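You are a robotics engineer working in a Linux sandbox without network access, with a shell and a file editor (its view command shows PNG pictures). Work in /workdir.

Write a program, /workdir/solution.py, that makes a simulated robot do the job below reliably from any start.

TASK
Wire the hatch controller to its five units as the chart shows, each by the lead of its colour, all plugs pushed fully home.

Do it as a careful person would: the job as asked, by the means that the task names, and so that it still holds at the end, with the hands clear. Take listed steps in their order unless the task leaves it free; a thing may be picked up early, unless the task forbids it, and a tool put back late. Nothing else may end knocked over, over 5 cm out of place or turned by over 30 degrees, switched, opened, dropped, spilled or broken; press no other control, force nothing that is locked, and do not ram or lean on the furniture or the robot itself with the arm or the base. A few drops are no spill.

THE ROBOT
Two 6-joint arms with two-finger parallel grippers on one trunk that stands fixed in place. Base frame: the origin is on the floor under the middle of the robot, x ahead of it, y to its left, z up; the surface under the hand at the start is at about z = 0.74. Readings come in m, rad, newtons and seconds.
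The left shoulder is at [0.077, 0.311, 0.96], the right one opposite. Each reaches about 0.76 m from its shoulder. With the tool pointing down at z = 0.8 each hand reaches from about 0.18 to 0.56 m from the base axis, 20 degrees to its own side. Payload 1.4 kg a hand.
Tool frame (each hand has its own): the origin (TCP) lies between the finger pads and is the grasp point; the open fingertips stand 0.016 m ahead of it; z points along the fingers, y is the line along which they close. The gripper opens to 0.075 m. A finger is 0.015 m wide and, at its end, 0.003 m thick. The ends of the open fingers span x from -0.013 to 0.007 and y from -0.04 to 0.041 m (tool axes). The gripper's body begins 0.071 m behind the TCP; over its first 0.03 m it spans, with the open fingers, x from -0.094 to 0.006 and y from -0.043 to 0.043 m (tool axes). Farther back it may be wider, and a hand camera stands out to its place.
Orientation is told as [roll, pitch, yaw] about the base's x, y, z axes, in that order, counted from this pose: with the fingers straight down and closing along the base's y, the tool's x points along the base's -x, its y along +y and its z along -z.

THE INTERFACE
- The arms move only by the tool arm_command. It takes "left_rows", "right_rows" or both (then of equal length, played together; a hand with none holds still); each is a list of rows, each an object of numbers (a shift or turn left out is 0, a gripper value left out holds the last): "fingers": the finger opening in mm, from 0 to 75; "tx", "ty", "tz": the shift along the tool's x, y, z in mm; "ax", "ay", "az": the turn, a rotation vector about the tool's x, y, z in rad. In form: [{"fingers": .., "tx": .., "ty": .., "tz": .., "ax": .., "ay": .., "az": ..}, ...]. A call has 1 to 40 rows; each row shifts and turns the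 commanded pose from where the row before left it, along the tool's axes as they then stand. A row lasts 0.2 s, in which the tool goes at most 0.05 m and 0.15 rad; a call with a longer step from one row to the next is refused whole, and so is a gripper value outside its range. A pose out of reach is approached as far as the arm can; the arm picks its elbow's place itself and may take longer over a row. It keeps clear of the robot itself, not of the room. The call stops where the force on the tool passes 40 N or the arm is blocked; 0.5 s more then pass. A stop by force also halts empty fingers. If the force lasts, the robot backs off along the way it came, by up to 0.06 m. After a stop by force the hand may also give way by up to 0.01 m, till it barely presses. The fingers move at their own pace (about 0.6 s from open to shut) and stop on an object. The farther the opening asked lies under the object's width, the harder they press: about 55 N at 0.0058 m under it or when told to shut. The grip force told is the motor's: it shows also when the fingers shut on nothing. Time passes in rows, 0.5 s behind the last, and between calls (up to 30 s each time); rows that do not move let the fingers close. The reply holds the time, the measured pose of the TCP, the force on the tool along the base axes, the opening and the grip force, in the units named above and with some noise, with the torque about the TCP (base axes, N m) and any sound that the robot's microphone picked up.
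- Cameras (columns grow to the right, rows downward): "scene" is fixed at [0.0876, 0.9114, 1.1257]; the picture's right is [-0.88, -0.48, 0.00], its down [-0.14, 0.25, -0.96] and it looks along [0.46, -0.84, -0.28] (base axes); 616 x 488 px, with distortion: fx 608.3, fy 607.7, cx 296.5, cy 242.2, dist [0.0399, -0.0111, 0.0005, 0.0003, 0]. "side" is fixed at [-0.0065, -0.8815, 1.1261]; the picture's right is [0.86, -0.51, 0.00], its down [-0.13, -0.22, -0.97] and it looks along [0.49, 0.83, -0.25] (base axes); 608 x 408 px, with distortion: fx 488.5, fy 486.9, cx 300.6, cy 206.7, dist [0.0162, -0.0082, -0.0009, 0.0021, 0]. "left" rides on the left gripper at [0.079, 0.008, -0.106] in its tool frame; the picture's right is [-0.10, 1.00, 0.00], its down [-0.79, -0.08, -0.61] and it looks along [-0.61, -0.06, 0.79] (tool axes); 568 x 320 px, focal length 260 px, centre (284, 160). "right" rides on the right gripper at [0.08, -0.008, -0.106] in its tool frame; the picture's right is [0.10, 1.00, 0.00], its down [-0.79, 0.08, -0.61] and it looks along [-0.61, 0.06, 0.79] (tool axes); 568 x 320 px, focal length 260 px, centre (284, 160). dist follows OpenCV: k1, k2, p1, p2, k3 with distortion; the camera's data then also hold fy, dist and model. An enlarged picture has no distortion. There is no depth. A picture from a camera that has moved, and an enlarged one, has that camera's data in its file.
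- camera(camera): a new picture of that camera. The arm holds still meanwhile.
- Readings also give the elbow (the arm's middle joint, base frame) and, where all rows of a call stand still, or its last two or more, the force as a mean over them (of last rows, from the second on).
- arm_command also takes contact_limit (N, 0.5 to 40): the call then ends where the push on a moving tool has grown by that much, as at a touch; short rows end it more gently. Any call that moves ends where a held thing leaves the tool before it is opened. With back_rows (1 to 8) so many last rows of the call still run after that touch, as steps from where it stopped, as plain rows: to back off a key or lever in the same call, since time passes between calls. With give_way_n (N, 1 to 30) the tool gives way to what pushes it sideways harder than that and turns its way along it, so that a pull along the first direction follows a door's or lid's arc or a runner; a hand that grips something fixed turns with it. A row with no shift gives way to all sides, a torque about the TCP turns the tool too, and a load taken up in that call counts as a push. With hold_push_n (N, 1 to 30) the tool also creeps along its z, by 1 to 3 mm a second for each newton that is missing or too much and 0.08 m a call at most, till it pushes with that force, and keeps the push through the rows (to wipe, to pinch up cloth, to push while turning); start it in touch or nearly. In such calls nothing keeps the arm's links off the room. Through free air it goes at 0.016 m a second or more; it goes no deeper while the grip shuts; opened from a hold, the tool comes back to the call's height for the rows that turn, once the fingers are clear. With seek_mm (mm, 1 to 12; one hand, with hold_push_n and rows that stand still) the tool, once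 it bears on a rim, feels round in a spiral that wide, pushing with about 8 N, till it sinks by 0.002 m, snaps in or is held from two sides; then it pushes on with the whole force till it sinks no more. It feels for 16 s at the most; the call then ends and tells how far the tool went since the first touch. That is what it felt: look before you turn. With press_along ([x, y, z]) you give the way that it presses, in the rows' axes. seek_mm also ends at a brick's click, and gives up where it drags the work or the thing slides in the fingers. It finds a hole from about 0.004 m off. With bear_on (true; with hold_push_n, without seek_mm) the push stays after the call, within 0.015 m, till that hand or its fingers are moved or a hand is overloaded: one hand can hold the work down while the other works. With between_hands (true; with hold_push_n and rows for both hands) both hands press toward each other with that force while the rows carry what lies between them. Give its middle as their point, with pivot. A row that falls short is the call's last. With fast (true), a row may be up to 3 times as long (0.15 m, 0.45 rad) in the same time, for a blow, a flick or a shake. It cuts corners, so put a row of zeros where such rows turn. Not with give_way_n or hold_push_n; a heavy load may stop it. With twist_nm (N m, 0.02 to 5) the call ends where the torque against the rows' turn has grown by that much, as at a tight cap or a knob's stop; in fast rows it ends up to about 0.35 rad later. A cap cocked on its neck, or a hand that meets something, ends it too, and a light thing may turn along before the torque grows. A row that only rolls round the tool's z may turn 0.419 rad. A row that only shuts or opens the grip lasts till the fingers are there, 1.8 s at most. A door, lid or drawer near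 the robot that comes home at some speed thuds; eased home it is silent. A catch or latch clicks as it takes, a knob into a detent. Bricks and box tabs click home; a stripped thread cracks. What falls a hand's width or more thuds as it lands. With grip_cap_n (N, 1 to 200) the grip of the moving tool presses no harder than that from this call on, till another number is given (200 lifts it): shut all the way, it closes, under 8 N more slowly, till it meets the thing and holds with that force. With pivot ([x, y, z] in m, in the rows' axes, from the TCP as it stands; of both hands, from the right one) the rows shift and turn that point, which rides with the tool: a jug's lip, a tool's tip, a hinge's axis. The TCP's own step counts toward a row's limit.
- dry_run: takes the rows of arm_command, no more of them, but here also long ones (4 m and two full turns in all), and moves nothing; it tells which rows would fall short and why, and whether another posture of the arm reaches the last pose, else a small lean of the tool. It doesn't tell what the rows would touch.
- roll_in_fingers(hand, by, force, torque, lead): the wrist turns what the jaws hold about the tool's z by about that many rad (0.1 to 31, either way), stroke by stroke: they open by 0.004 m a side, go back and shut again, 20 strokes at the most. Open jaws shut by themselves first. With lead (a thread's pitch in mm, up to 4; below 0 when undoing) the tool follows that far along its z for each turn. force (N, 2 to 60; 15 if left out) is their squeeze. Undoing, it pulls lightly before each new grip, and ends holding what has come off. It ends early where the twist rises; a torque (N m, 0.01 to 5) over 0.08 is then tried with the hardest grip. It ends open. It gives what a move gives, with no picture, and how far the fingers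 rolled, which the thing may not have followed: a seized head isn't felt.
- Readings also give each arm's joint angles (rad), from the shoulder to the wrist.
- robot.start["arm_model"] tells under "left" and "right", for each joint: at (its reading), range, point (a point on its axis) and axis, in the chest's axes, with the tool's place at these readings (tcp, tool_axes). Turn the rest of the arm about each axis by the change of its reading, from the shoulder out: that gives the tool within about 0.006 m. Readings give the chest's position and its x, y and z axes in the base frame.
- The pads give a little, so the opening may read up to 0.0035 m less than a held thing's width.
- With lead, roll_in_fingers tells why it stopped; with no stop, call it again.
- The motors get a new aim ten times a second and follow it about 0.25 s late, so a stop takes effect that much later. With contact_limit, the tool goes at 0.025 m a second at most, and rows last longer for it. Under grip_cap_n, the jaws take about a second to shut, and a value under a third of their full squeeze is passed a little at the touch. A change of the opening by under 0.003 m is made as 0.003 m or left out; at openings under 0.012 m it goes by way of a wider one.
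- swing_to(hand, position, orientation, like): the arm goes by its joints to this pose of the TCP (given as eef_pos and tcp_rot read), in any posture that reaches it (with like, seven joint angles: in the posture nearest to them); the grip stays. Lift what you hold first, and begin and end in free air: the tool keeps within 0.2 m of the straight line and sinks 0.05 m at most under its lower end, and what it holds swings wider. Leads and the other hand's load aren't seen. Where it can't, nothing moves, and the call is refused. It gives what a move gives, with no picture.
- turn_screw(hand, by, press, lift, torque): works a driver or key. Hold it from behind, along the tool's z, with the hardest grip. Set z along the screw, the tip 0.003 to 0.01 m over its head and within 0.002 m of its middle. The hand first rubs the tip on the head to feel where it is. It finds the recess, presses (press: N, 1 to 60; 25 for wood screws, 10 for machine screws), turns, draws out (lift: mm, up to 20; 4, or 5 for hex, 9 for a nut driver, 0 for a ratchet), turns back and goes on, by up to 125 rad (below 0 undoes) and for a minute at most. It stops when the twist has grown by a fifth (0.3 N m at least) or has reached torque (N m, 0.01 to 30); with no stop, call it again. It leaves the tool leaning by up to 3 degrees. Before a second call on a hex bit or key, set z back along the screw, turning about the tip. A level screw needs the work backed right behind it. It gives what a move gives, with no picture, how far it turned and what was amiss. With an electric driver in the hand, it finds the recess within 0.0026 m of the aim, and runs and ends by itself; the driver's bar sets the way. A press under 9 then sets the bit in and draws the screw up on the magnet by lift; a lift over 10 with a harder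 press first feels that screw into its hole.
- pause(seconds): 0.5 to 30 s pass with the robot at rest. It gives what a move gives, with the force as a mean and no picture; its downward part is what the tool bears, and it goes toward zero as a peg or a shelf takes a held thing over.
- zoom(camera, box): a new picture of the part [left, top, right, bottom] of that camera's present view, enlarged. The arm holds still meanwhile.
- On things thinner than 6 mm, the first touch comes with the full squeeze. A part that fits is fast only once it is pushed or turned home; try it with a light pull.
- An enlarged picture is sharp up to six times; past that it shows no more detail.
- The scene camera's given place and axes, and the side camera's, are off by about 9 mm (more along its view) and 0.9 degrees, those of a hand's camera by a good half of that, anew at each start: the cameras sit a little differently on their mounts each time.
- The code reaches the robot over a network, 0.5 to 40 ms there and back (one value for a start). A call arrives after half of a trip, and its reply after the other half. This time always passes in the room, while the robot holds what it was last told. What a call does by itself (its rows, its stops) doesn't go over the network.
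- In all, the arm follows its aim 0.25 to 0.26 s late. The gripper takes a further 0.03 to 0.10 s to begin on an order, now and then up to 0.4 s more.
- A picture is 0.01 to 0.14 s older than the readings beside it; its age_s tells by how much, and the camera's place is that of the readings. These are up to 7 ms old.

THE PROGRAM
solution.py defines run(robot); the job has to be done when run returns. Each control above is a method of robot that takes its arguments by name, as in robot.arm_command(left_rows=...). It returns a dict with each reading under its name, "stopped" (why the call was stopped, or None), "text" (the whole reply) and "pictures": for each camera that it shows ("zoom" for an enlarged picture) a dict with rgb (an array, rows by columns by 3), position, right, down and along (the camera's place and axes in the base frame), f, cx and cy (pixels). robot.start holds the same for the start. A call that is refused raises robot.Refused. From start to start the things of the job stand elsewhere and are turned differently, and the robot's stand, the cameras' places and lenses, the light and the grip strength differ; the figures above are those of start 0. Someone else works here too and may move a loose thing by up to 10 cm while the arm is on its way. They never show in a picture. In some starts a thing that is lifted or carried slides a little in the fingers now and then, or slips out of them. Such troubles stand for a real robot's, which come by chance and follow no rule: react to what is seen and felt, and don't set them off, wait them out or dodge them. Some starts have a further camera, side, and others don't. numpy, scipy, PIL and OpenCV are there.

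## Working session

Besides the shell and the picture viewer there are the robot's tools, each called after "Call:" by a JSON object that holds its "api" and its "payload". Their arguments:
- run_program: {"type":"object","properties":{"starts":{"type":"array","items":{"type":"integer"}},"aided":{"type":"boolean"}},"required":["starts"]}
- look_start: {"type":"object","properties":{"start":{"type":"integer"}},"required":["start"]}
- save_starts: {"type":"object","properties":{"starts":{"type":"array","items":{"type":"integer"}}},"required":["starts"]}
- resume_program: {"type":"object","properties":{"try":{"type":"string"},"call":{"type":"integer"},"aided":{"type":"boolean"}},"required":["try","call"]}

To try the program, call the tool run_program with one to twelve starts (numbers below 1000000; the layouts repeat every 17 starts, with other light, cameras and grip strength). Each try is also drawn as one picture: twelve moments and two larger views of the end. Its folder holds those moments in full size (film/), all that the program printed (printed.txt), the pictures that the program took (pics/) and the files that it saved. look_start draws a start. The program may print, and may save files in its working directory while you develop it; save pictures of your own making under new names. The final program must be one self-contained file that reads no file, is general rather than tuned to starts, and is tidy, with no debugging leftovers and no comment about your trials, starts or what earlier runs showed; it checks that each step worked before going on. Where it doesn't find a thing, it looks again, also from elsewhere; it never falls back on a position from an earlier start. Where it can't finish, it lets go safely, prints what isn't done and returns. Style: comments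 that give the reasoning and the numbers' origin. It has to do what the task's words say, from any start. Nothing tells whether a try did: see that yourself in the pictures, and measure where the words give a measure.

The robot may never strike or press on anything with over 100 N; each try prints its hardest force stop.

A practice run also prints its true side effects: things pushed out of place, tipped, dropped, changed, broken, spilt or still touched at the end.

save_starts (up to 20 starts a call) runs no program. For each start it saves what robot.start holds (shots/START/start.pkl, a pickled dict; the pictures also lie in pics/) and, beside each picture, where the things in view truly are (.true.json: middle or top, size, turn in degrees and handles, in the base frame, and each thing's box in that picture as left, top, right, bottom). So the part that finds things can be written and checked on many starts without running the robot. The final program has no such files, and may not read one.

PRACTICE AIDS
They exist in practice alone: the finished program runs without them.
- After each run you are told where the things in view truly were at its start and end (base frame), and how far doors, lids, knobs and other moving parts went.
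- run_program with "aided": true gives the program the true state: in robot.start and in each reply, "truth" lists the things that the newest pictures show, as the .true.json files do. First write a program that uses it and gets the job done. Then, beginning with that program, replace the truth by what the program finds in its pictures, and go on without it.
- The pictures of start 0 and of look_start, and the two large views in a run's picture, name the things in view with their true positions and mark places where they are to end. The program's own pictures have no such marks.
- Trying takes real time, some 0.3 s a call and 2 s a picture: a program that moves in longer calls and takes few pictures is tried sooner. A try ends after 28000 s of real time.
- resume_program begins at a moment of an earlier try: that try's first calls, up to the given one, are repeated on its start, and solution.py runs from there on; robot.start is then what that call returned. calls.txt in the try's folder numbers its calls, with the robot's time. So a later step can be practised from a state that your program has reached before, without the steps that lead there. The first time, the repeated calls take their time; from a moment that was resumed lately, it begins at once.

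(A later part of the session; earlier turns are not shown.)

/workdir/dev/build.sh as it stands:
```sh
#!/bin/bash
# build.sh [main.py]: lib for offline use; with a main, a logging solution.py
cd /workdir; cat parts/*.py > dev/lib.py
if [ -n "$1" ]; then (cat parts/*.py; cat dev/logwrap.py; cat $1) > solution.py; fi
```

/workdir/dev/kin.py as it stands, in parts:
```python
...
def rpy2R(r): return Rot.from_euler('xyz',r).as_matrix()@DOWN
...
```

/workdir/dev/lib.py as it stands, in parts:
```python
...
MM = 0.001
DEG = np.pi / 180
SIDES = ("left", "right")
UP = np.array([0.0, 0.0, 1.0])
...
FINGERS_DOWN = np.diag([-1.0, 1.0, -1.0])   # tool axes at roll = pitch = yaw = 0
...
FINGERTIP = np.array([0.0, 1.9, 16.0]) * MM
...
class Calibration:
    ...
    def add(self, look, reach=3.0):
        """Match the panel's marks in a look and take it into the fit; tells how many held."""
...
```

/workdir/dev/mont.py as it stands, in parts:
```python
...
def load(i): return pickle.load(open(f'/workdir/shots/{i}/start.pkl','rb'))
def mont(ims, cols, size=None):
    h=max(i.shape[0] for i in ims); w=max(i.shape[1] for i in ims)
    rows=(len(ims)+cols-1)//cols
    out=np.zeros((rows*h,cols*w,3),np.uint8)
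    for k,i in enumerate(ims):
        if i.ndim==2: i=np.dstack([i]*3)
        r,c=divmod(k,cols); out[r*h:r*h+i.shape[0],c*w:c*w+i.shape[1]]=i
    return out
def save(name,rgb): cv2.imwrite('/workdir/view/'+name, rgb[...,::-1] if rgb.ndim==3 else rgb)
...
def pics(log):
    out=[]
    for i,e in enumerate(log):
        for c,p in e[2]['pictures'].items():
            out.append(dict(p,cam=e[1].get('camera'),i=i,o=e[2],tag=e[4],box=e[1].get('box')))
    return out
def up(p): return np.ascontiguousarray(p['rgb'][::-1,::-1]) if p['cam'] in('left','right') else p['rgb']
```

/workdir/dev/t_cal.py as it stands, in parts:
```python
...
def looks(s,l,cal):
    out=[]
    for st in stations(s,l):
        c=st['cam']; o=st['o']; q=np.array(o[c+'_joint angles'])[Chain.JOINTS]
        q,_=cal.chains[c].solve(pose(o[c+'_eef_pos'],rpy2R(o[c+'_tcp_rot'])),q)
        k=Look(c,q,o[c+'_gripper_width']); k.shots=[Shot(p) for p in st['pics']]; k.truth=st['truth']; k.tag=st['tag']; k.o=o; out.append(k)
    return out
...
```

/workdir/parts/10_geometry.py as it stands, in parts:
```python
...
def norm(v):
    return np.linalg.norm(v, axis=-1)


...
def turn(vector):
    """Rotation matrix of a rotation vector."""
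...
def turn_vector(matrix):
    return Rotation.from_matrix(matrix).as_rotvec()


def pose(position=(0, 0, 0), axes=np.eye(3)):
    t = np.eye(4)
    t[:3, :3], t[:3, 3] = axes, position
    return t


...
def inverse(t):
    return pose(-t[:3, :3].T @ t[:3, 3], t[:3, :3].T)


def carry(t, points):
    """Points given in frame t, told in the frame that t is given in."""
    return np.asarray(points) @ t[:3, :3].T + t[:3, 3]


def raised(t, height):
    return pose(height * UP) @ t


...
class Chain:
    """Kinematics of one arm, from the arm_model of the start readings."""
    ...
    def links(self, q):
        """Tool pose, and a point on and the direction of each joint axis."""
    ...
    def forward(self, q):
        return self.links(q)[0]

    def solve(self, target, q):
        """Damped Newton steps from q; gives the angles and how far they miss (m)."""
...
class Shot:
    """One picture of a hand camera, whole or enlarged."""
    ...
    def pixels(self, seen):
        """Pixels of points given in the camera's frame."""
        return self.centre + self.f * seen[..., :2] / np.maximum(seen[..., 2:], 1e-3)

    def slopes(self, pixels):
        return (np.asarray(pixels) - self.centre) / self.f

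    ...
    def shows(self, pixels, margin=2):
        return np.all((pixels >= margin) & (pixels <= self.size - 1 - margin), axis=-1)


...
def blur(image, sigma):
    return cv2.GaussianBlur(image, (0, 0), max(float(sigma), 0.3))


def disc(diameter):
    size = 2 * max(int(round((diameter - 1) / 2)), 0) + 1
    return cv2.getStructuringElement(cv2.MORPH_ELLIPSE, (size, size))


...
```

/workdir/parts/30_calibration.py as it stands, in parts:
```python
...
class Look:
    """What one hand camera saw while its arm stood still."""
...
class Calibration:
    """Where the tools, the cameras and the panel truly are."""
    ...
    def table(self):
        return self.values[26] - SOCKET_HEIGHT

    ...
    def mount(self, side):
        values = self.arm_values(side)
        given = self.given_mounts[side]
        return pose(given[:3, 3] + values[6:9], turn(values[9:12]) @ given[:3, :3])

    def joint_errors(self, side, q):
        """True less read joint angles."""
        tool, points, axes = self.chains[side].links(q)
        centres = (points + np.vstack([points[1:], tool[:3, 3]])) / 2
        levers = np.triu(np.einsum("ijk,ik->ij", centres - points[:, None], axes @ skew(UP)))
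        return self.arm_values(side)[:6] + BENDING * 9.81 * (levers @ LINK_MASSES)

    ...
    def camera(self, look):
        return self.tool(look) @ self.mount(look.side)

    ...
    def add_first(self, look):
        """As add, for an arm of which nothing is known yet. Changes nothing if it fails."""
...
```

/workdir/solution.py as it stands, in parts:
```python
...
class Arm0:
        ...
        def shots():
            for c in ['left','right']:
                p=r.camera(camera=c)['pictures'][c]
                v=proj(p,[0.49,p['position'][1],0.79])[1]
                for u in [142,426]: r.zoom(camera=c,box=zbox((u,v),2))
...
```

```bash
cd /workdir
cat > dev/logwrap.py <<'E'


import pickle as _pickle, time as _time, traceback as _tb
np.set_printoptions(precision=2, suppress=True, linewidth=200)
class Log:
    def __init__(s, r): s.r = r; s.log = []; s.start = r.start; s.Refused = r.Refused; s.tag = ''; s.extra = []
    def __getattr__(s, n):
        f = getattr(s.r, n)
        def g(**k):
            t = _time.time(); o = f(**k)
            d = {a: b for a, b in o.items() if a != 'pictures'}
            d['pictures'] = {c: dict(p) for c, p in o.get('pictures', {}).items()}
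            s.log.append((n, k, d, _time.time() - t, s.tag)); return o
        return g
    def dump(s):
        _pickle.dump((s.start, s.log), open('log.pkl', 'wb')); _pickle.dump(s.extra, open('extra.pkl', 'wb'))
E
cat > parts/50_arm.py <<'E'


class Arm:
    def __init__(self, robot, calibration, side):
        self.robot, self.cal, self.side = robot, calibration, side
        self.chain = calibration.chains[side]
        self.frame = Shot(robot.start["pictures"][side])
        self.play = np.zeros(6)
        self.read(robot.start)
        self.aim = self.q.copy()

    def read(self, reply):
        axes = Rotation.from_euler("xyz", reply[self.side + "_tcp_rot"]).as_matrix() @ FINGERS_DOWN
        rounded = np.array(reply[self.side + "_joint angles"])[Chain.JOINTS]
        self.q = self.chain.solve(pose(reply[self.side + "_eef_pos"], axes), rounded)[0]
        self.opening = reply[self.side + "_gripper_width"]
        self.force = np.array(reply[self.side + "_wrist_force"])

    @property
    def tool(self):
        return self.cal.links(self.side, self.q, self.play)[0]

    def joints_for(self, tool):
        q, miss = self.chain.solve(tool, self.q)
        return q - self.cal.joint_errors(self.side, q) - self.play if miss < 1e-3 else None

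    def send(self, aims, fingers=None, **options):
        rows, last = [], self.chain.forward(self.aim)
        for aim in aims:
            now = self.chain.forward(aim)
            step, last = inverse(last) @ now, now
            rows.append(dict(zip(("tx", "ty", "tz", "ax", "ay", "az"), np.r_[step[:3, 3] / MM, turn_vector(step[:3, :3])].tolist())))
        if fingers is not None:
            rows[0]["fingers"] = fingers / MM
        reply = self.robot.arm_command(**{self.side + "_rows": rows}, **options)
        self.read(reply)
        self.aim = np.array(aims[-1])
        if reply["stopped"]: print('STOP', reply["stopped"]); self.aim = self.q.copy()
        return reply

    def go(self, tool, fingers=None):
        a = self.tool; w = turn_vector(tool[:3, :3] @ a[:3, :3].T); d = tool[:3, 3] - a[:3, 3]
        n = int(max(norm(d) / 0.03, norm(w) / 0.11)) + 1
        qs = [self.joints_for(pose(a[:3, 3] + d * t, turn(w * t) @ a[:3, :3])) for t in np.arange(1, n + 1) / n]
        if any(q is None for q in qs): print('unreachable'); return False
        return self.send(qs, fingers)

    def look(self, whole=True):
        look = Look(self.side, self.q.copy(), self.opening)
        if whole:
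            look.shots.append(Shot(self.robot.camera(camera=self.side)["pictures"][self.side]))
        return look

    def enlarge(self, look, pixel, times):
        size = self.frame.size / times
        corner = np.clip(np.asarray(pixel) - size / 2, 0, self.frame.size - size)
        reply = self.robot.zoom(camera=self.side, box=np.r_[corner, corner + size].tolist())
        look.shots.append(Shot(reply["pictures"]["zoom"]))
        return look.shots[-1]


def tool_pose(position, yaw, tilt):
    return pose(position, turn(yaw * UP) @ turn((0, -tilt, 0)) @ FINGERS_DOWN)
E
cat > /tmp/main.py <<'E'
def survey(r, cal, arms):
    for a, sg in zip(arms, (1, -1)):
        known = False
        for i, (x, y, z, yaw, tilt) in enumerate([(0.33, 0.13, 0.92, -8, 35), (0.36, 0.24, 0.85, -25, 20), (0.35, 0.2, 0.86, 15, 45), (0.34, 0.25, 1.0, 0, 8)]):
            r.tag = 'survey'
            a.go(tool_pose((x, sg * y, z), sg * yaw * DEG, tilt * DEG), fingers=[0.02, 0.02, 0.06, 0.02][i])
            k = a.look(); v = a.frame.pixels(carry(inverse(cal.camera(k)), [cal.values[24], a.tool[1, 3], 0.776]))[1]
            for u in (142, 426): a.enlarge(k, (u, v), 2)
            n = cal.add(k, 6) and cal.add(k) if known else cal.add_first(k)
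            known = known or n > 0; print(a.side, n, end='; ')
        r.tag = 'tips'
        a.go(tool_pose((0.36, sg * 0.42, 0.83), sg * 20 * DEG, 0), fingers=0.06)
        for w in (0.06, 0.016):
            a.send([a.aim], w); k = a.look(w > 0.05)
            if w > 0.05:
                for way in (-1, 1): a.enlarge(k, a.frame.pixels(carry(inverse(cal.mount(a.side)), [0, way * 0.032, 0.012])), 5)
            else: a.enlarge(k, a.frame.pixels(carry(inverse(cal.mount(a.side)), [0, 0, 0.012])), 5)
def plugs(truth): 
    return [(t['name'].split()[0], np.array(t['centre']), (t['yaw'] + 90) * DEG) for t in truth if t['name'].endswith('plug')]
def run(robot):
    r = Log(robot)
    try:
        cal = Calibration(r.start); arms = [Arm(r, cal, s) for s in SIDES]
        survey(r, cal, arms); r.extra.append(cal.values.copy())
        P = {}
        for o in [r.start] + [e[2] for e in r.log]:
            for c, p, y in plugs(o['truth']): P[tuple(p)] = (c, p, y)
        for a, sg in zip(arms, (1, -1)):
            for col in (['yellow', 'white', 'blue'] if sg > 0 else ['red', 'green']):
                c, p, y = min([v for v in P.values() if v[0] == col], key=lambda v: v[1][0])
                r.tag = ('plug', c, p, y)
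                for yaw, tilt in ([(10 * sg, 30), (-35 * sg, 25)] if col in ('yellow', 'red') else [(0, 10), (-75 * sg, 15)]):
                    d = np.array([np.cos(yaw * DEG), np.sin(yaw * DEG), 0])
                    a.go(raised(a.tool, 0.87 - a.tool[2, 3])); T = tool_pose(p - d * 0.03 + [0, 0, 0.045], yaw * DEG, tilt * DEG)
                    if a.go(raised(T, 0.08), 0.05) and a.go(T):
                        k = a.look(); cal.add(k); a.enlarge(k, a.frame.pixels(carry(inverse(cal.camera(k)), p)), 3.5); r.extra.append((len(r.log) - 1, r.tag, cal.camera(k), cal.table))
            r.tag = 'fric'
            a.go(raised(a.tool, 0.87 - a.tool[2, 3]))
            a.go(tool_pose((0.39, sg * 0.08, 0.83), 0, 30 * DEG)); q0 = a.aim.copy(); rec = []
            for t in np.r_[np.arange(1, 8), np.arange(6, -8, -1), np.arange(-6, 4)]:
                a.send([q0 + t * 0.003 * np.array([1, 1, -1, 2, 2, 2])]); rec.append((a.aim.copy(), a.q.copy(), a.force))
            r.extra.append(rec)
            a.go(tool_pose((0.33, sg * 0.35, 0.9), 0, 20 * DEG))
        r.extra.append(cal.values.copy())
    except Exception: _tb.print_exc()
    finally: r.dump()
E
dev/build.sh /tmp/main.py
```

```text
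(no output)
```

Call:
{"api": "run_program", "payload": {"starts": [3,8,10,11], "aided": true}}

```text
start 3: the program ran to its end; ended at 139 s after 164 calls; force stops 0; side effects: none; picture: runs/005_start3/film.png
truly, at the start (base frame, m): red lead middle [0.504, -0.538, 0.743]; red plug middle [0.438, -0.451, 0.746], turned 54.0 degrees; red plug middle [0.402, -0.499, 0.746], turned 54.0 degrees; green lead middle [0.28, -0.229, 0.742]; green plug middle [0.361, -0.153, 0.746], turned -62.0 degrees; green plug middle [0.389, -0.206, 0.746], turned -62.0 degrees; white lead middle [0.275, 0.243, 0.743]; white plug middle [0.378, 0.21, 0.746], turned -124.0 degrees; white plug middle [0.345, 0.16, 0.746], turned -124.0 degrees; yellow lead middle [0.625, 0.382, 0.743]; yellow plug middle [0.522, 0.424, 0.747], turned 83.0 degrees; yellow plug middle [0.515, 0.365, 0.747], turned 83.0 degrees; blue lead middle [0.296, 0.043, 0.742]; blue plug middle [0.404, 0.06, 0.745], turned -97.0 degrees; blue plug middle [0.397, 0.0, 0.745], turned -97.0 degrees
truly, at the end (base frame, m): red lead middle [0.504, -0.538, 0.743]; red plug middle [0.438, -0.451, 0.746], turned 54.0 degrees; red plug middle [0.402, -0.499, 0.746], turned 54.0 degrees; green lead middle [0.28, -0.229, 0.742]; green plug middle [0.361, -0.153, 0.746], turned -62.0 degrees; green plug middle [0.389, -0.206, 0.746], turned -62.0 degrees; white lead middle [0.275, 0.243, 0.743]; white plug middle [0.378, 0.21, 0.746], turned -124.0 degrees; white plug middle [0.345, 0.16, 0.746], turned -124.0 degrees; yellow lead middle [0.625, 0.382, 0.743]; yellow plug middle [0.522, 0.424, 0.747], turned 83.0 degrees; yellow plug middle [0.515, 0.365, 0.747], turned 83.0 degrees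; blue lead middle [0.296, 0.043, 0.742]; blue plug middle [0.404, 0.06, 0.745], turned -97.0 degrees; blue plug middle [0.397, 0.0, 0.745], turned -97.0 degrees
left 30; left 18; left 13; left 21; right 29; right 21; right 18; right 24;

start 8: the program ran to its end; ended at 141 s after 164 calls; force stops 0; side effects: none; picture: runs/005_start8/film.png
truly, at the start (base frame, m): red lead middle [0.734, -0.316, 0.743]; red plug middle [0.625, -0.319, 0.746], turned 108.0 degrees; red plug middle [0.643, -0.376, 0.746], turned 108.0 degrees; green lead middle [0.221, -0.184, 0.741]; green plug middle [0.329, -0.16, 0.746], turned -93.0 degrees; green plug middle [0.326, -0.219, 0.746], turned -93.0 degrees; white lead middle [0.289, 0.19, 0.743]; white plug middle [0.375, 0.19, 0.746], turned -73.0 degrees; white plug middle [0.392, 0.133, 0.746], turned -73.0 degrees; yellow lead middle [0.53, 0.457, 0.743]; yellow plug middle [0.442, 0.49, 0.747], turned 55.0 degrees; yellow plug middle [0.407, 0.441, 0.747], turned 55.0 degrees; blue lead middle [0.233, 0.033, 0.742]; blue plug middle [0.339, 0.057, 0.745], turned -93.0 degrees; blue plug middle [0.336, -0.002, 0.745], turned -93.0 degrees; wiring chart middle [0.642, 0.082, 0.873], turned -90.0 degrees
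truly, at the end (base frame, m): red lead middle [0.734, -0.316, 0.743]; red plug middle [0.625, -0.319, 0.746], turned 108.0 degrees; red plug middle [0.643, -0.376, 0.746], turned 108.0 degrees; green lead middle [0.221, -0.184, 0.741]; green plug middle [0.329, -0.16, 0.746], turned -93.0 degrees; green plug middle [0.326, -0.219, 0.746], turned -93.0 degrees; white lead middle [0.289, 0.19, 0.743]; white plug middle [0.375, 0.19, 0.746], turned -73.0 degrees; white plug middle [0.392, 0.133, 0.746], turned -73.0 degrees; yellow lead middle [0.53, 0.457, 0.743]; yellow plug middle [0.442, 0.49, 0.747], turned 55.0 degrees; yellow plug middle [0.407, 0.441, 0.747], turned 55.0 degrees; blue lead middle [0.233, 0.033, 0.742]; blue plug middle [0.339, 0.057, 0.745], turned -93.0 degrees; blue plug middle [0.336, -0.002, 0.745], turned -93.0 degrees; wiring chart middle [0.642, 0.082, 0.873], turned -90.0 degrees
left 31; left 21; left 19; left 23; right 30; right 16; right 12; right 17;

start 10: the program ran to its end; ended at 142 s after 164 calls; force stops 0; side effects: none; picture: runs/005_start10/film.png
truly, at the start (base frame, m): red lead middle [0.688, -0.248, 0.743]; red plug middle [0.574, -0.211, 0.746], turned 102.0 degrees; red plug middle [0.586, -0.269, 0.746], turned 101.0 degrees; green lead middle [0.27, -0.187, 0.742]; green plug middle [0.381, -0.179, 0.746], turned -102.0 degrees; green plug middle [0.369, -0.237, 0.746], turned -102.0 degrees; white lead middle [0.295, 0.379, 0.743]; white plug middle [0.401, 0.353, 0.746], turned -120.0 degrees; white plug middle [0.372, 0.301, 0.746], turned -120.0 degrees; yellow lead middle [0.619, 0.459, 0.743]; yellow plug middle [0.51, 0.479, 0.747], turned 95.0 degrees; yellow plug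 middle [0.515, 0.419, 0.747], turned 95.0 degrees; blue lead middle [0.297, 0.008, 0.742]; blue plug middle [0.403, -0.013, 0.745], turned -117.0 degrees; blue plug middle [0.376, -0.066, 0.745], turned -117.0 degrees
truly, at the end (base frame, m): red lead middle [0.688, -0.248, 0.743]; red plug middle [0.574, -0.211, 0.746], turned 102.0 degrees; red plug middle [0.586, -0.269, 0.746], turned 101.0 degrees; green lead middle [0.27, -0.187, 0.742]; green plug middle [0.381, -0.179, 0.746], turned -102.0 degrees; green plug middle [0.369, -0.237, 0.746], turned -102.0 degrees; white lead middle [0.295, 0.379, 0.743]; white plug middle [0.401, 0.353, 0.746], turned -120.0 degrees; white plug middle [0.372, 0.301, 0.746], turned -120.0 degrees; yellow lead middle [0.619, 0.459, 0.743]; yellow plug middle [0.51, 0.479, 0.747], turned 95.0 degrees; yellow plug middle [0.515, 0.419, 0.747], turned 95.0 degrees; blue lead middle [0.297, 0.008, 0.742]; blue plug middle [0.403, -0.013, 0.745], turned -117.0 degrees; blue plug middle [0.376, -0.066, 0.745], turned -117.0 degrees; wiring chart middle [0.666, 0.048, 0.873], turned -90.0 degrees
left 31; left 19; left 17; left 21; right 30; right 19; right 12; right 16;

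start 11: the program ran to its end; ended at 139 s after 164 calls; force stops 0; side effects: none; picture: runs/005_start11/film.png
truly, at the start (base frame, m): red lead middle [0.559, -0.415, 0.743]; red plug middle [0.451, -0.402, 0.746], turned 99.0 degrees; red plug middle [0.46, -0.461, 0.746], turned 99.0 degrees; green lead middle [0.15, -0.187, 0.714]; green plug middle [0.249, -0.147, 0.747], turned -86.0 degrees; green plug middle [0.254, -0.208, 0.746], turned -86.0 degrees; white lead middle [0.301, 0.16, 0.743]; white plug middle [0.409, 0.189, 0.746], turned -90.0 degrees; white plug middle [0.405, 0.126, 0.746], turned -93.0 degrees; yellow lead middle [0.719, 0.285, 0.743]; yellow plug middle [0.63, 0.351, 0.747], turned 69.0 degrees; yellow plug middle [0.608, 0.295, 0.747], turned 69.0 degrees; blue lead middle [0.296, -0.033, 0.742]; blue plug middle [0.403, -0.018, 0.745], turned -97.0 degrees; blue plug middle [0.392, -0.076, 0.745], turned -99.0 degrees; wiring chart middle [0.672, -0.093, 0.873], turned -88.0 degrees
truly, at the end (base frame, m): red lead middle [0.559, -0.415, 0.743]; red plug middle [0.451, -0.402, 0.746], turned 99.0 degrees; red plug middle [0.46, -0.461, 0.746], turned 99.0 degrees; green lead middle [0.15, -0.187, 0.714]; green plug middle [0.249, -0.147, 0.747], turned -86.0 degrees; green plug middle [0.254, -0.208, 0.746], turned -86.0 degrees; white lead middle [0.301, 0.16, 0.743]; white plug middle [0.409, 0.189, 0.746], turned -90.0 degrees; white plug middle [0.405, 0.126, 0.746], turned -93.0 degrees; yellow lead middle [0.719, 0.285, 0.743]; yellow plug middle [0.63, 0.351, 0.747], turned 69.0 degrees; yellow plug middle [0.608, 0.295, 0.747], turned 69.0 degrees; blue lead middle [0.296, -0.033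, 0.742]; blue plug middle [0.403, -0.018, 0.745], turned -97.0 degrees; blue plug middle [0.392, -0.076, 0.745], turned -99.0 degrees; wiring chart middle [0.672, -0.093, 0.873], turned -88.0 degrees
left 30; left 15; left 17; left 21; right 29; right 15; right 16; right 20;
```

```bash
cd /workdir; cat > /tmp/a.py <<'E'
import sys; sys.path.insert(0,'/workdir/dev')
from t_cal import *
np.set_printoptions(precision=1)
ims=[]
for n in [3,8,10,11]:
    s,l=run(5,n); ex=pickle.load(open(f'runs/005_start{n}/extra.pkl','rb'))
    for e in ex:
        if isinstance(e,list):
            A=np.array([r[0] for r in e]); Q=np.array([r[1] for r in e])
            if n==3 and len(ims)<7:
                for a,q in zip(A,Q): print((a-A[0])[0].round(4)*1e3,(q-A[0])*1e3,(a-q)*1e3)
            D=(A-Q)*1e3; print(n,'up',D[3:7].mean(0),'down',D[17:21].mean(0),'half',(D[3:7].mean(0)-D[17:21].mean(0))/2)
        elif isinstance(e,tuple) and (n==3 or e[1][1]=='yellow' and len(ims)<15):
            ims.append(l[e[0]][2]['pictures']['zoom']['rgb'][::-1,::-1])
P=[p for p in pics(l) if p['tag']=='tips']
save('a.png',mont(ims+[up(p) for p in P[1:4]],3))
E
python3 /tmp/a.py
```

```text
0.0 [ 1.1  5.5 -4.5  4.7 -8.3  0.5] [-1.1 -5.5  4.5 -4.7  8.3 -0.5]
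3.0 [ 4.   4.5 -3.1  2.7 -0.1  1.9] [-1.  -1.5  0.1  3.3  6.1  4.1]
6.0 [ 4.9  4.8 -3.6  9.7  1.9  6.6] [ 1.1  1.2 -2.4  2.3 10.1  5.4]
9.0 [ 6.7  5.1 -4.2 15.9  6.1 11.8] [ 2.3  3.9 -4.8  2.1 11.9  6.2]
12.0 [ 9.9  5.5 -5.1 16.8 14.5 17.5] [ 2.1  6.5 -6.9  7.2  9.5  6.5]
15.0 [12.2  4.5 -3.9 20.8 17.6 26.3] [  2.8  10.5 -11.1   9.2  12.4   3.7]
18.0 [ 17.5   7.9 -10.5  35.2  27.9  32.9] [ 0.5 10.1 -7.5  0.8  8.1  3.1]
15.0 [14.9  6.4 -8.1 32.3 25.4 31.7] [ 0.1  8.6 -6.9 -2.3  4.6 -1.7]
12.0 [14.8  6.6 -8.5 32.3 25.3 31.5] [-2.8  5.4 -3.5 -8.3 -1.3 -7.5]
9.0 [13.7  6.6 -9.4 21.9 26.5 25.4] [-4.7  2.4  0.4 -3.9 -8.5 -7.4]
6.0 [ 11.3   6.9 -10.   19.6  20.1  19.7] [-5.3 -0.9  4.  -7.6 -8.1 -7.7]
3.0 [ 9.8  6.2 -8.7 18.2 16.3 12.7] [ -6.8  -3.2   5.7 -12.2 -10.3  -6.7]
0.0 [ 3.3  6.6 -8.5 16.1  3.   7. ] [ -3.3  -6.6   8.5 -16.1  -3.   -7. ]
-3.0 [ 2.6  3.6 -3.1  6.1 -2.   2.2] [ -5.6  -6.6   6.1 -12.1  -4.   -8.2]
-6.0 [ 0.9  3.8 -2.7  3.2 -1.4  0.1] [ -6.9  -9.8   8.7 -15.2 -10.6 -12.1]
-9.0 [-3.2  1.8 -0.3 -2.8 -8.7 -5.3] [ -5.8 -10.8   9.3 -15.2  -9.3 -12.7]
-12.0 [ -5.5  -1.3   3.1  -9.7 -14.1 -11.1] [ -6.5 -10.7   8.9 -14.3  -9.9 -12.9]
-15.0 [-10.4  -4.    7.3 -16.8 -21.6 -18.9] [ -4.6 -11.    7.7 -13.2  -8.4 -11.1]
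-18.0 [-12.   -5.5   7.2 -20.1 -28.3 -26.1] [ -6.  -12.5  10.8 -15.9  -7.7  -9.9]
-21.0 [-13.8  -6.3   8.2 -26.5 -33.6 -33. ] [ -7.2 -14.7  12.8 -15.5  -8.4  -9. ]
-24.0 [-18.2 -13.8  15.4 -34.9 -42.6 -41.1] [ -5.8 -10.2   8.6 -13.1  -5.4  -6.9]
-21.0 [-17.5 -12.9  13.9 -32.4 -39.8 -38.2] [-3.5 -8.1  7.1 -9.6 -2.2 -3.8]
-18.0 [-15.6 -13.4  14.7 -33.3 -40.7 -40.3] [-2.4 -4.6  3.3 -2.7  4.7  4.3]
-15.0 [-14.4 -13.9  15.1 -32.6 -38.1 -35.6] [-0.6 -1.1 -0.1  2.6  8.1  5.6]
-12.0 [-13.  -12.9  14.1 -25.5 -33.3 -32.3] [ 1.   0.9 -2.1  1.5  9.3  8.3]
-9.0 [ -9.8 -12.8  13.5 -19.3 -21.6 -19.8] [ 0.8  3.8 -4.5  1.3  3.6  1.8]
-6.0 [ -6.8 -13.   12.7 -13.4 -18.4 -14. ] [ 0.8  7.  -6.7  1.4  6.4  2. ]
-3.0 [ -3.8 -13.1  12.9  -8.7 -15.6  -7.2] [ 0.8 10.1 -9.9  2.7  9.6  1.2]
0.0 [ -3.1 -12.2  12.9  -8.6 -11.   -2.8] [  3.1  12.2 -12.9   8.6  11.    2.8]
3.0 [ 2.6 -7.6  6.2  1.3 -0.7  4.8] [ 0.4 10.6 -9.2  4.7  6.7  1.2]
6.0 [ 2.6 -7.6  6.2  1.3 -0.7  4.8] [  3.4  13.6 -12.2  10.7  12.7   7.2]
3 up [ 1.9  7.7 -7.6  4.8 10.4  4.9] down [ -5.9 -12.1  10.  -14.4  -7.5  -9.2] half [ 3.9  9.9 -8.8  9.6  9.   7.1]
3 up [  4.4  12.  -17.   16.7   5.9   9. ] down [ -8.1 -16.9   5.3  -5.5 -13.2 -10.8] half [  6.2  14.4 -11.2  11.1   9.5   9.9]
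8 up [ 2.3  8.5 -5.2  7.3  8.2  7.2] down [ -2.6 -15.9   7.7  -9.9  -6.1  -5.6] half [ 2.5 12.2 -6.4  8.6  7.2  6.4]
8 up [  4.9  14.9 -13.6  10.2   8.7   7.5] down [ -4.6 -12.5   5.1  -8.7  -6.6  -9.1] half [ 4.7 13.7 -9.4  9.5  7.6  8.3]
10 up [ 6.5 -0.6 -6.   7.1 10.8  9.7] down [ -3.5 -15.1  10.8 -11.3  -9.1 -10.7] half [ 5.   7.2 -8.4  9.2  9.9 10.2]
10 up [ 2.6 10.8 -9.7  8.5  8.3  5.2] down [ -4.9 -17.7  12.2 -10.1  -6.4  -9.3] half [  3.8  14.2 -10.9   9.3   7.3   7.2]
11 up [ 2.1  4.  -8.4  8.8  4.5  8.2] down [ -6.  -13.3   6.7  -7.9  -8.3  -9.7] half [ 4.1  8.7 -7.5  8.3  6.4  8.9]
11 up [  7.3  10.7 -10.2  10.   12.   11.7] down [ -1.7 -12.2   7.3  -8.2  -3.2  -7.3] half [ 4.5 11.4 -8.7  9.1  7.6  9.5]
```

View /workdir/view/a.png

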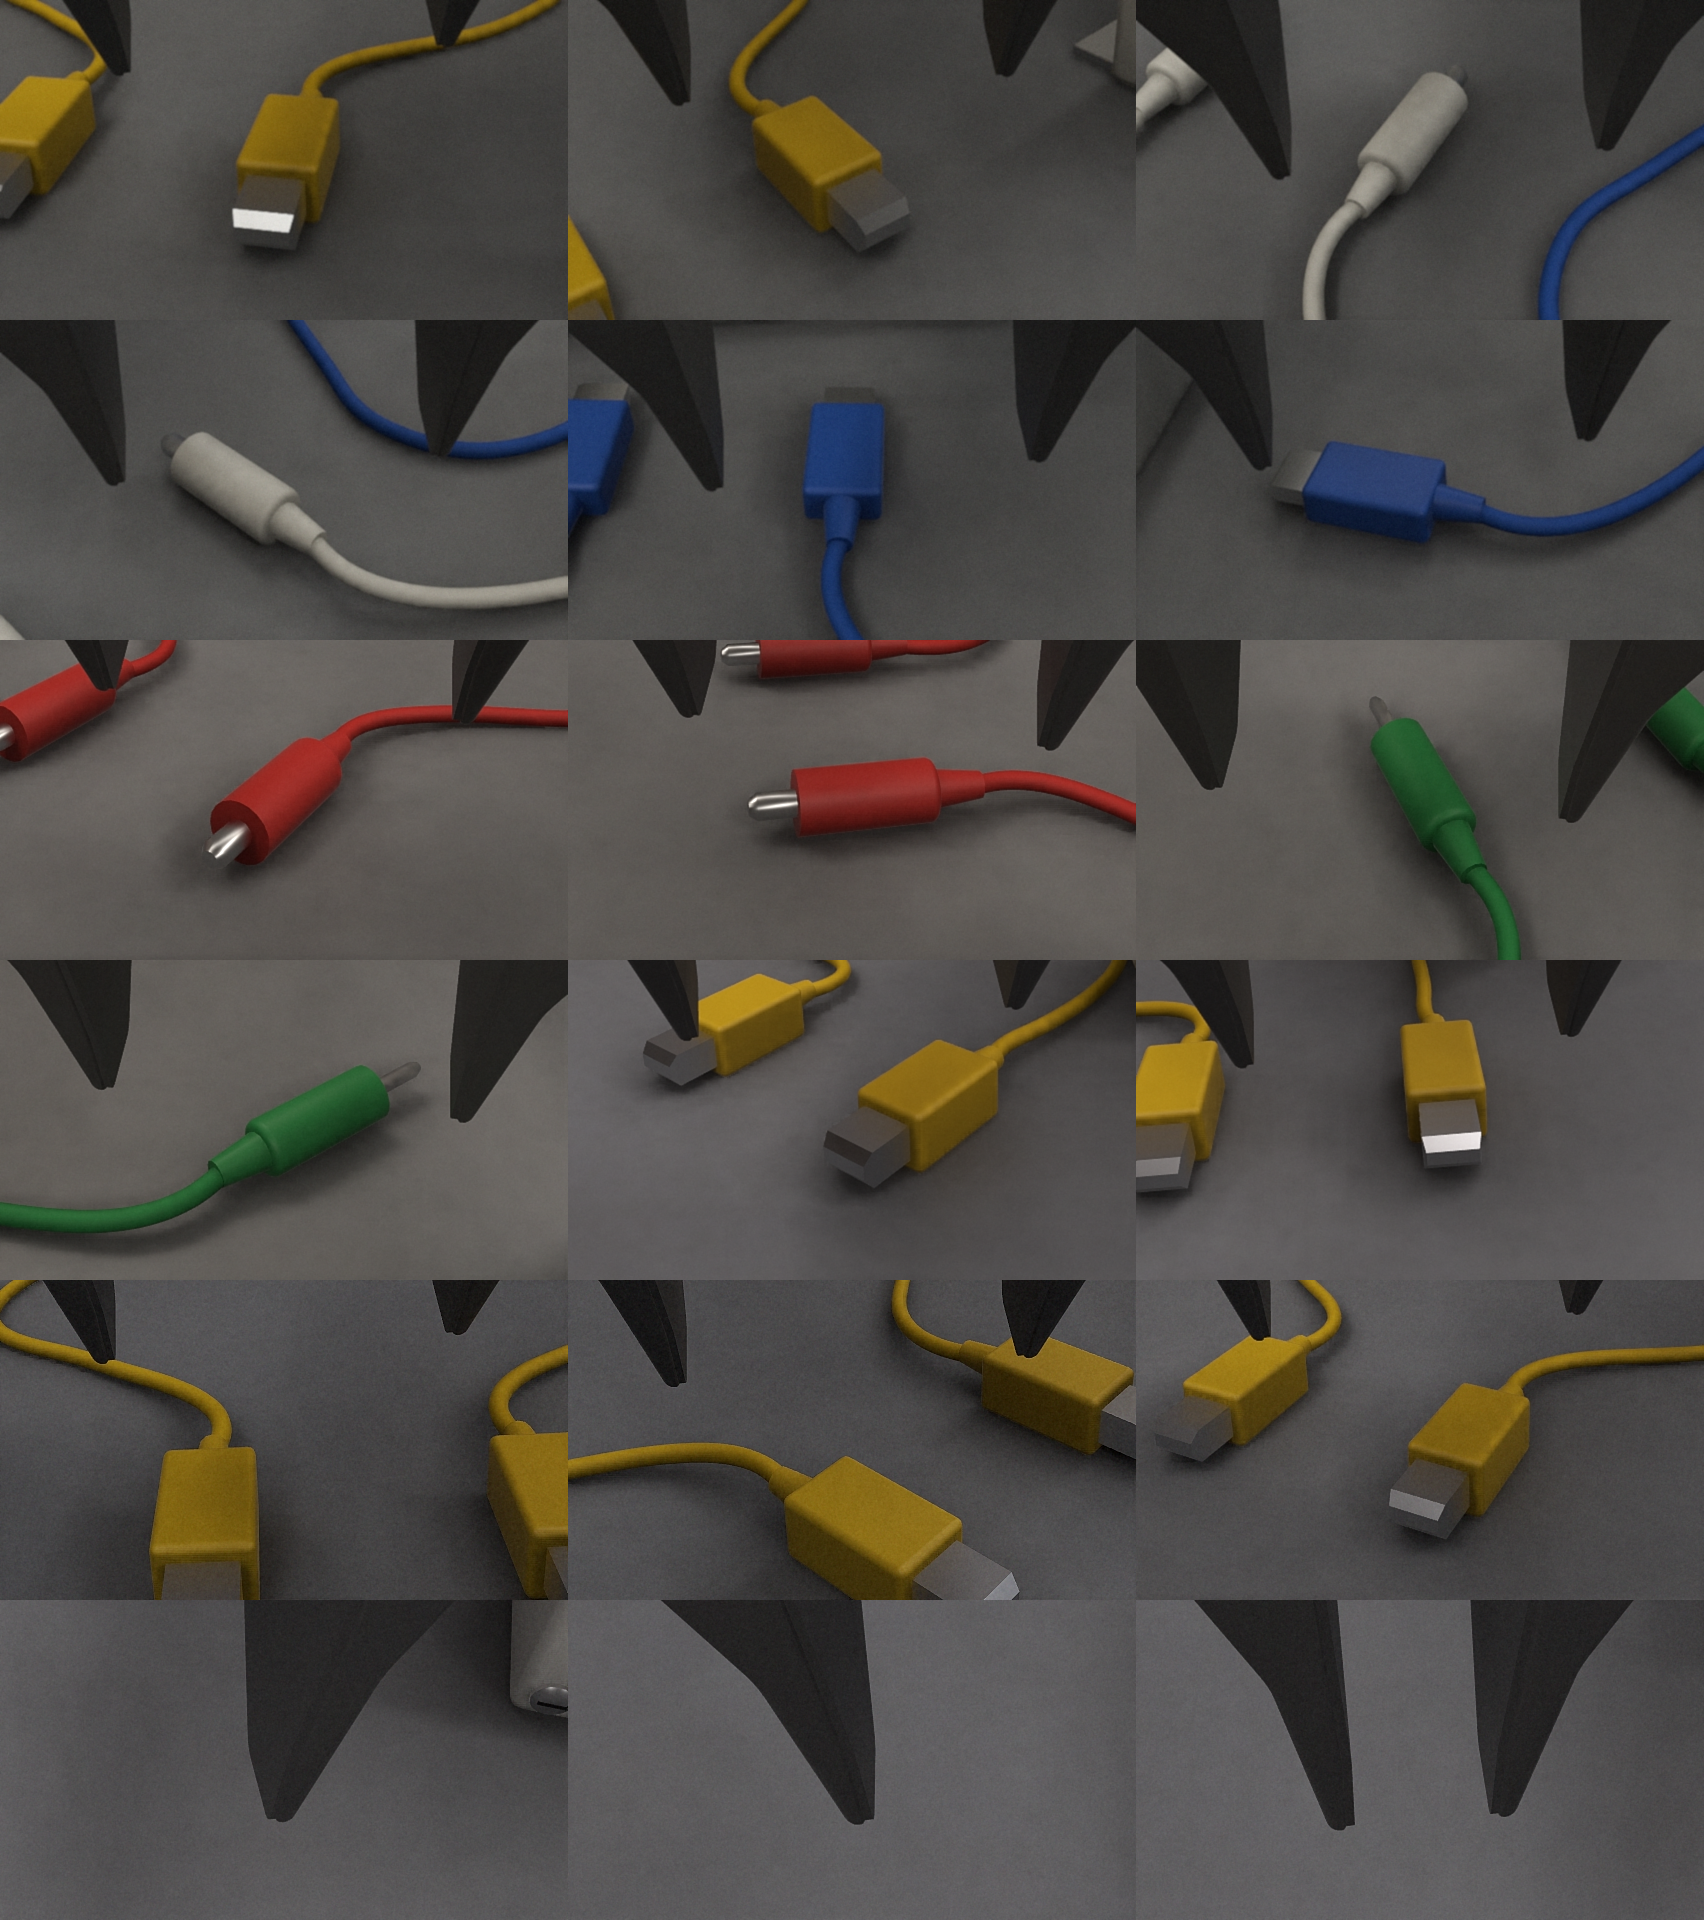

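```bash
cd /workdir
cat > parts/35_fingers.py <<'E'


def find_fingertip(shot, mount, way, opening):
    """Slopes of the ray to one fingertip (way: its side, +1 or -1), dark against the table."""
    to_camera = inverse(mount)
    point = FINGERTIP * (1, way, 1) + (0, way * opening / 2, 0)
    seen = carry(to_camera, point)
    expected, scale = shot.pixels(seen), shot.f / seen[2] * MM
    # The finger's round end is the outline's foremost point, looking ahead and a little outward.
    ahead = shot.pixels(carry(to_camera, point + (0, 0.25 * way * MM, MM))) - expected
    grey = blur(shot.grey, 1.0)
    cut = cv2.threshold(np.minimum(grey, np.percentile(grey, 70)).astype(np.uint8), 0, 1, cv2.THRESH_OTSU)[0]
    dark = cv2.morphologyEx((grey <= cut).astype(np.uint8), cv2.MORPH_OPEN, disc(scale))
    labels = cv2.connectedComponents(dark)[1]
    tips = []
    for label in set(labels[-1]) - {0}:   # the fingers come in over the picture's lower edge
        pixels = np.argwhere(labels == label)[:, ::-1]
        behind = (pixels @ ahead).max() / norm(ahead) - pixels @ ahead / norm(ahead)
        tip = np.average(pixels, axis=0, weights=np.clip(0.6 - behind / scale, 0, None))
        area = np.sum(norm(pixels - tip) < 6 * scale) / scale ** 2   # mm^2 of the last 6 mm
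        if shot.shows(tip, 10) and 18 < area < 40:
            tips.append(tip)
    return shot.slopes(min(tips, key=lambda t: norm(t - expected))) if tips else None
E
dev/build.sh; cat > /tmp/a.py <<'E'
import sys; sys.path.insert(0,'/workdir/dev')
from t_cal import *
from scipy.optimize import least_squares
def tipfit(cal,c,L):
    M=cal.mount(c); obs=[]
    for k in L:
        for sh in k.shots:
            if sh.f>900:
                for way in(-1,1):
                    if sh.shows(sh.pixels(carry(inverse(M),[0,way*(k.opening/2+.002),.016])),20):
                        t=find_fingertip(sh,M,way,k.opening)
                        if t is not None: obs.append((way,k.opening,t))
    def res(x):
        o=[]
        for way,w,t in obs:
            s=carry(inverse(M),np.array([x[0],x[1]+way*(w/2e-3+x[3]),x[2]+way*w/2e-3*x[4]/57.3])*MM); o+=list((s[:2]/s[2]-t)*140)
        return o
    if len(obs)<4: print(c,'few',len(obs)); return
    f=least_squares(res,[0,0,16,2,0],loss='soft_l1',f_scale=0.1); print(c,len(obs),f.x,np.abs(f.fun).max().round(2),[round(o[1]*1e3,1) for o in obs[::2]])
for n in [3,8,10,11]:
    s,l=run(5,n); ex=pickle.load(open(f'runs/005_start{n}/extra.pkl','rb')); cal=Calibration(s); cal.values=ex[-1]
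    L=looks(s,l,cal)
    for c,rec in zip(SIDES,[e for e in ex if isinstance(e,list)]):
        tipfit(cal,c,[k for k in L if k.side==c and k.tag=='tips'])
        O=[e[2] for e in l if e[4]=='fric' and c+'_rows' in e[1]][2:-1]; T=[]
        for o,r in zip(O,rec):
            t,P,A=cal.chains[c].links(r[1]); T.append(np.cross(A,t[:3,3]-P)@o[c+'_wrist_force']+A@o[c+'_moment'])
        T=np.array(T); D=np.array([r[0]-r[1] for r in rec])
        print('     K',np.array([np.polyfit(D[:,j],T[:,j],1)[0] for j in range(6)]),'corr',np.array([np.corrcoef(D[:,j],T[:,j])[0,1] for j in range(6)]))
A=pickle.load(open('/workdir/dev/cals.pkl','rb'))
for (cal,_),n in zip(A,[0,12,13,16]):
    s,l=run(4,n); L=looks(s,l,cal)
    for c in SIDES: tipfit(cal,c,[k for k in L[-8:-2] if k.side==c])
E
python3 /tmp/a.py
```

```text
left 4 [ 4.83 -0.26 17.31  2.45  0.09] 0.08 [59.7, 16.3]
     K [ -66.75   29.11 -115.59   54.07    8.14  -12.19] corr [-0.74  0.64 -0.8   0.68  0.57 -0.75]
right 4 [ 4.08  0.67 17.8   2.3  -0.66] 0.08 [59.7, 16.0]
     K [-67.63  12.6  -83.17  46.68  14.4  -13.06] corr [-0.85  0.45 -0.84  0.75  0.74 -0.88]
left 4 [-0.44 -0.48 26.18  4.4   0.93] 0.69 [60.5, 16.0]
     K [ -72.59   13.33 -119.76   50.7    10.1   -12.64] corr [-0.73  0.36 -0.84  0.73  0.6  -0.74]
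right 4 [ 7.36 -0.46 19.9   2.21  0.27] 0.04 [59.8, 16.3]
     K [-52.72  10.36 -86.44  38.93  10.77 -11.92] corr [-0.72  0.27 -0.7   0.6   0.59 -0.76]
left 4 [10.52 -1.27 10.88  1.47  5.73] 25.32 [59.4, 15.9]
     K [-35.96  21.27 -95.24  41.13   4.18 -10.05] corr [-0.51  0.5  -0.84  0.68  0.27 -0.81]
right 4 [ 5.79 -0.11 18.33  2.34  0.1 ] 0.02 [59.7, 16.2]
     K [-86.75  14.68 -99.76  57.51  14.12 -13.53] corr [-0.79  0.52 -0.83  0.68  0.68 -0.79]
left 4 [ 5.08 -0.41 17.6   2.26  0.38] 0.06 [60.2, 16.0]
     K [ -78.     11.31 -100.36   41.52   13.22  -11.22] corr [-0.69  0.34 -0.79  0.59  0.51 -0.8 ]
right 4 [ 5.51  0.38 20.4   2.29 -1.07] 0.11 [60.2, 15.5]
     K [ -66.76   20.01 -101.69   50.68   12.14  -12.48] corr [-0.74  0.64 -0.85  0.75  0.64 -0.88]
left few 1
right 4 [-25.38  24.77  63.6  -14.03  -9.55] 9.51 [30.0, 17.0]
left few 2
right few 1
left few 0
right few 3
left few 3
right few 2
```

```bash
cd /workdir; cat > /tmp/a.py <<'E'
import sys; sys.path.insert(0,'/workdir/dev')
from t_cal import *
for rn,n in [(5,3),(5,8),(4,0),(4,12)]:
    s,l=run(rn,n); cal=Calibration(s)
    for c in SIDES:
        ch=cal.chains[c]; T=ch.tool.copy(); X=[];Y=[]
        for name,k,o,_,tag in l:
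            if c+'_rows' not in k: continue
            for r in k[c+'_rows']: T=T@pose([r.get(a,0)*MM for a in('tx','ty','tz')],turn([r.get(a,0) for a in('ax','ay','az')]))
            q=ch.solve(pose(o[c+'_eef_pos'],rpy2R(o[c+'_tcp_rot'])),np.array(o[c+'_joint angles'])[Chain.JOINTS])[0]; a=ch.solve(T,q)[0]
            t,P,A=ch.links(q); Ji=np.linalg.inv(np.c_[np.cross(A,t[:3,3]-P),A])
            if abs(a-q).max()<0.05 and abs(Ji).max()<15: X.append(np.c_[-Ji*(a-q),Ji]); Y.append(np.r_[o[c+'_wrist_force'],o[c+'_moment']])
        X=np.array(X);Y=np.array(Y)
        for sl in (slice(0,3),slice(3,6)):
            x=X[:,sl].reshape(-1,12); y=Y[:,sl].ravel(); w=np.linalg.lstsq(x,y,rcond=None)[0]
            print(n,c,len(X),'K',w[:6],'sd',y.std().round(2),'res',(y-x@w).std().round(2))
E
python3 /tmp/a.py
```

```text
3 left 59 K [26.93 36.54 37.11  1.14 13.22  4.14] sd 1.87 res 1.06
3 left 59 K [-7.14 -2.41  2.78  1.14  3.97  3.81] sd 0.05 res 0.03
3 right 53 K [ 25.05  36.86  27.66   8.99 -18.    17.55] sd 1.79 res 0.88
3 right 53 K [ 0.04 -3.22  3.13  0.89  2.05  3.57] sd 0.04 res 0.03
8 left 59 K [12.19 38.29 28.38  6.28 40.15  0.91] sd 1.86 res 1.12
8 left 59 K [-4.03 -2.27  2.59  1.87  4.32  3.17] sd 0.05 res 0.03
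8 right 53 K [ 51.52  35.86  22.54   0.11   5.73 -10.44] sd 1.99 res 1.16
8 right 53 K [-1.21 -1.59  0.86  1.63  2.66  4.31] sd 0.05 res 0.03
0 left 42 K [28.14 47.12 38.42 11.21 -0.42  8.05] sd 2.45 res 1.32
0 left 42 K [ 3.58 -1.21  1.18  3.73  3.18  3.67] sd 0.05 res 0.03
0 right 42 K [ 6.03 47.76 34.74  2.11 -2.34 15.33] sd 2.31 res 1.07
0 right 42 K [-3.11 -0.99  2.23  1.48  2.56  5.99] sd 0.05 res 0.03
12 left 42 K [11.78 44.19 25.5  -0.82 23.47 -3.12] sd 2.3 res 1.38
12 left 42 K [-3.39  0.03 -0.35  2.15  3.96  3.15] sd 0.05 res 0.04
12 right 42 K [ 17.61  38.79  35.74  -0.31 -13.29   1.4 ] sd 2.23 res 1.18
12 right 42 K [-3.52 -1.5   2.08  1.28  2.74  4.7 ] sd 0.05 res 0.03
```

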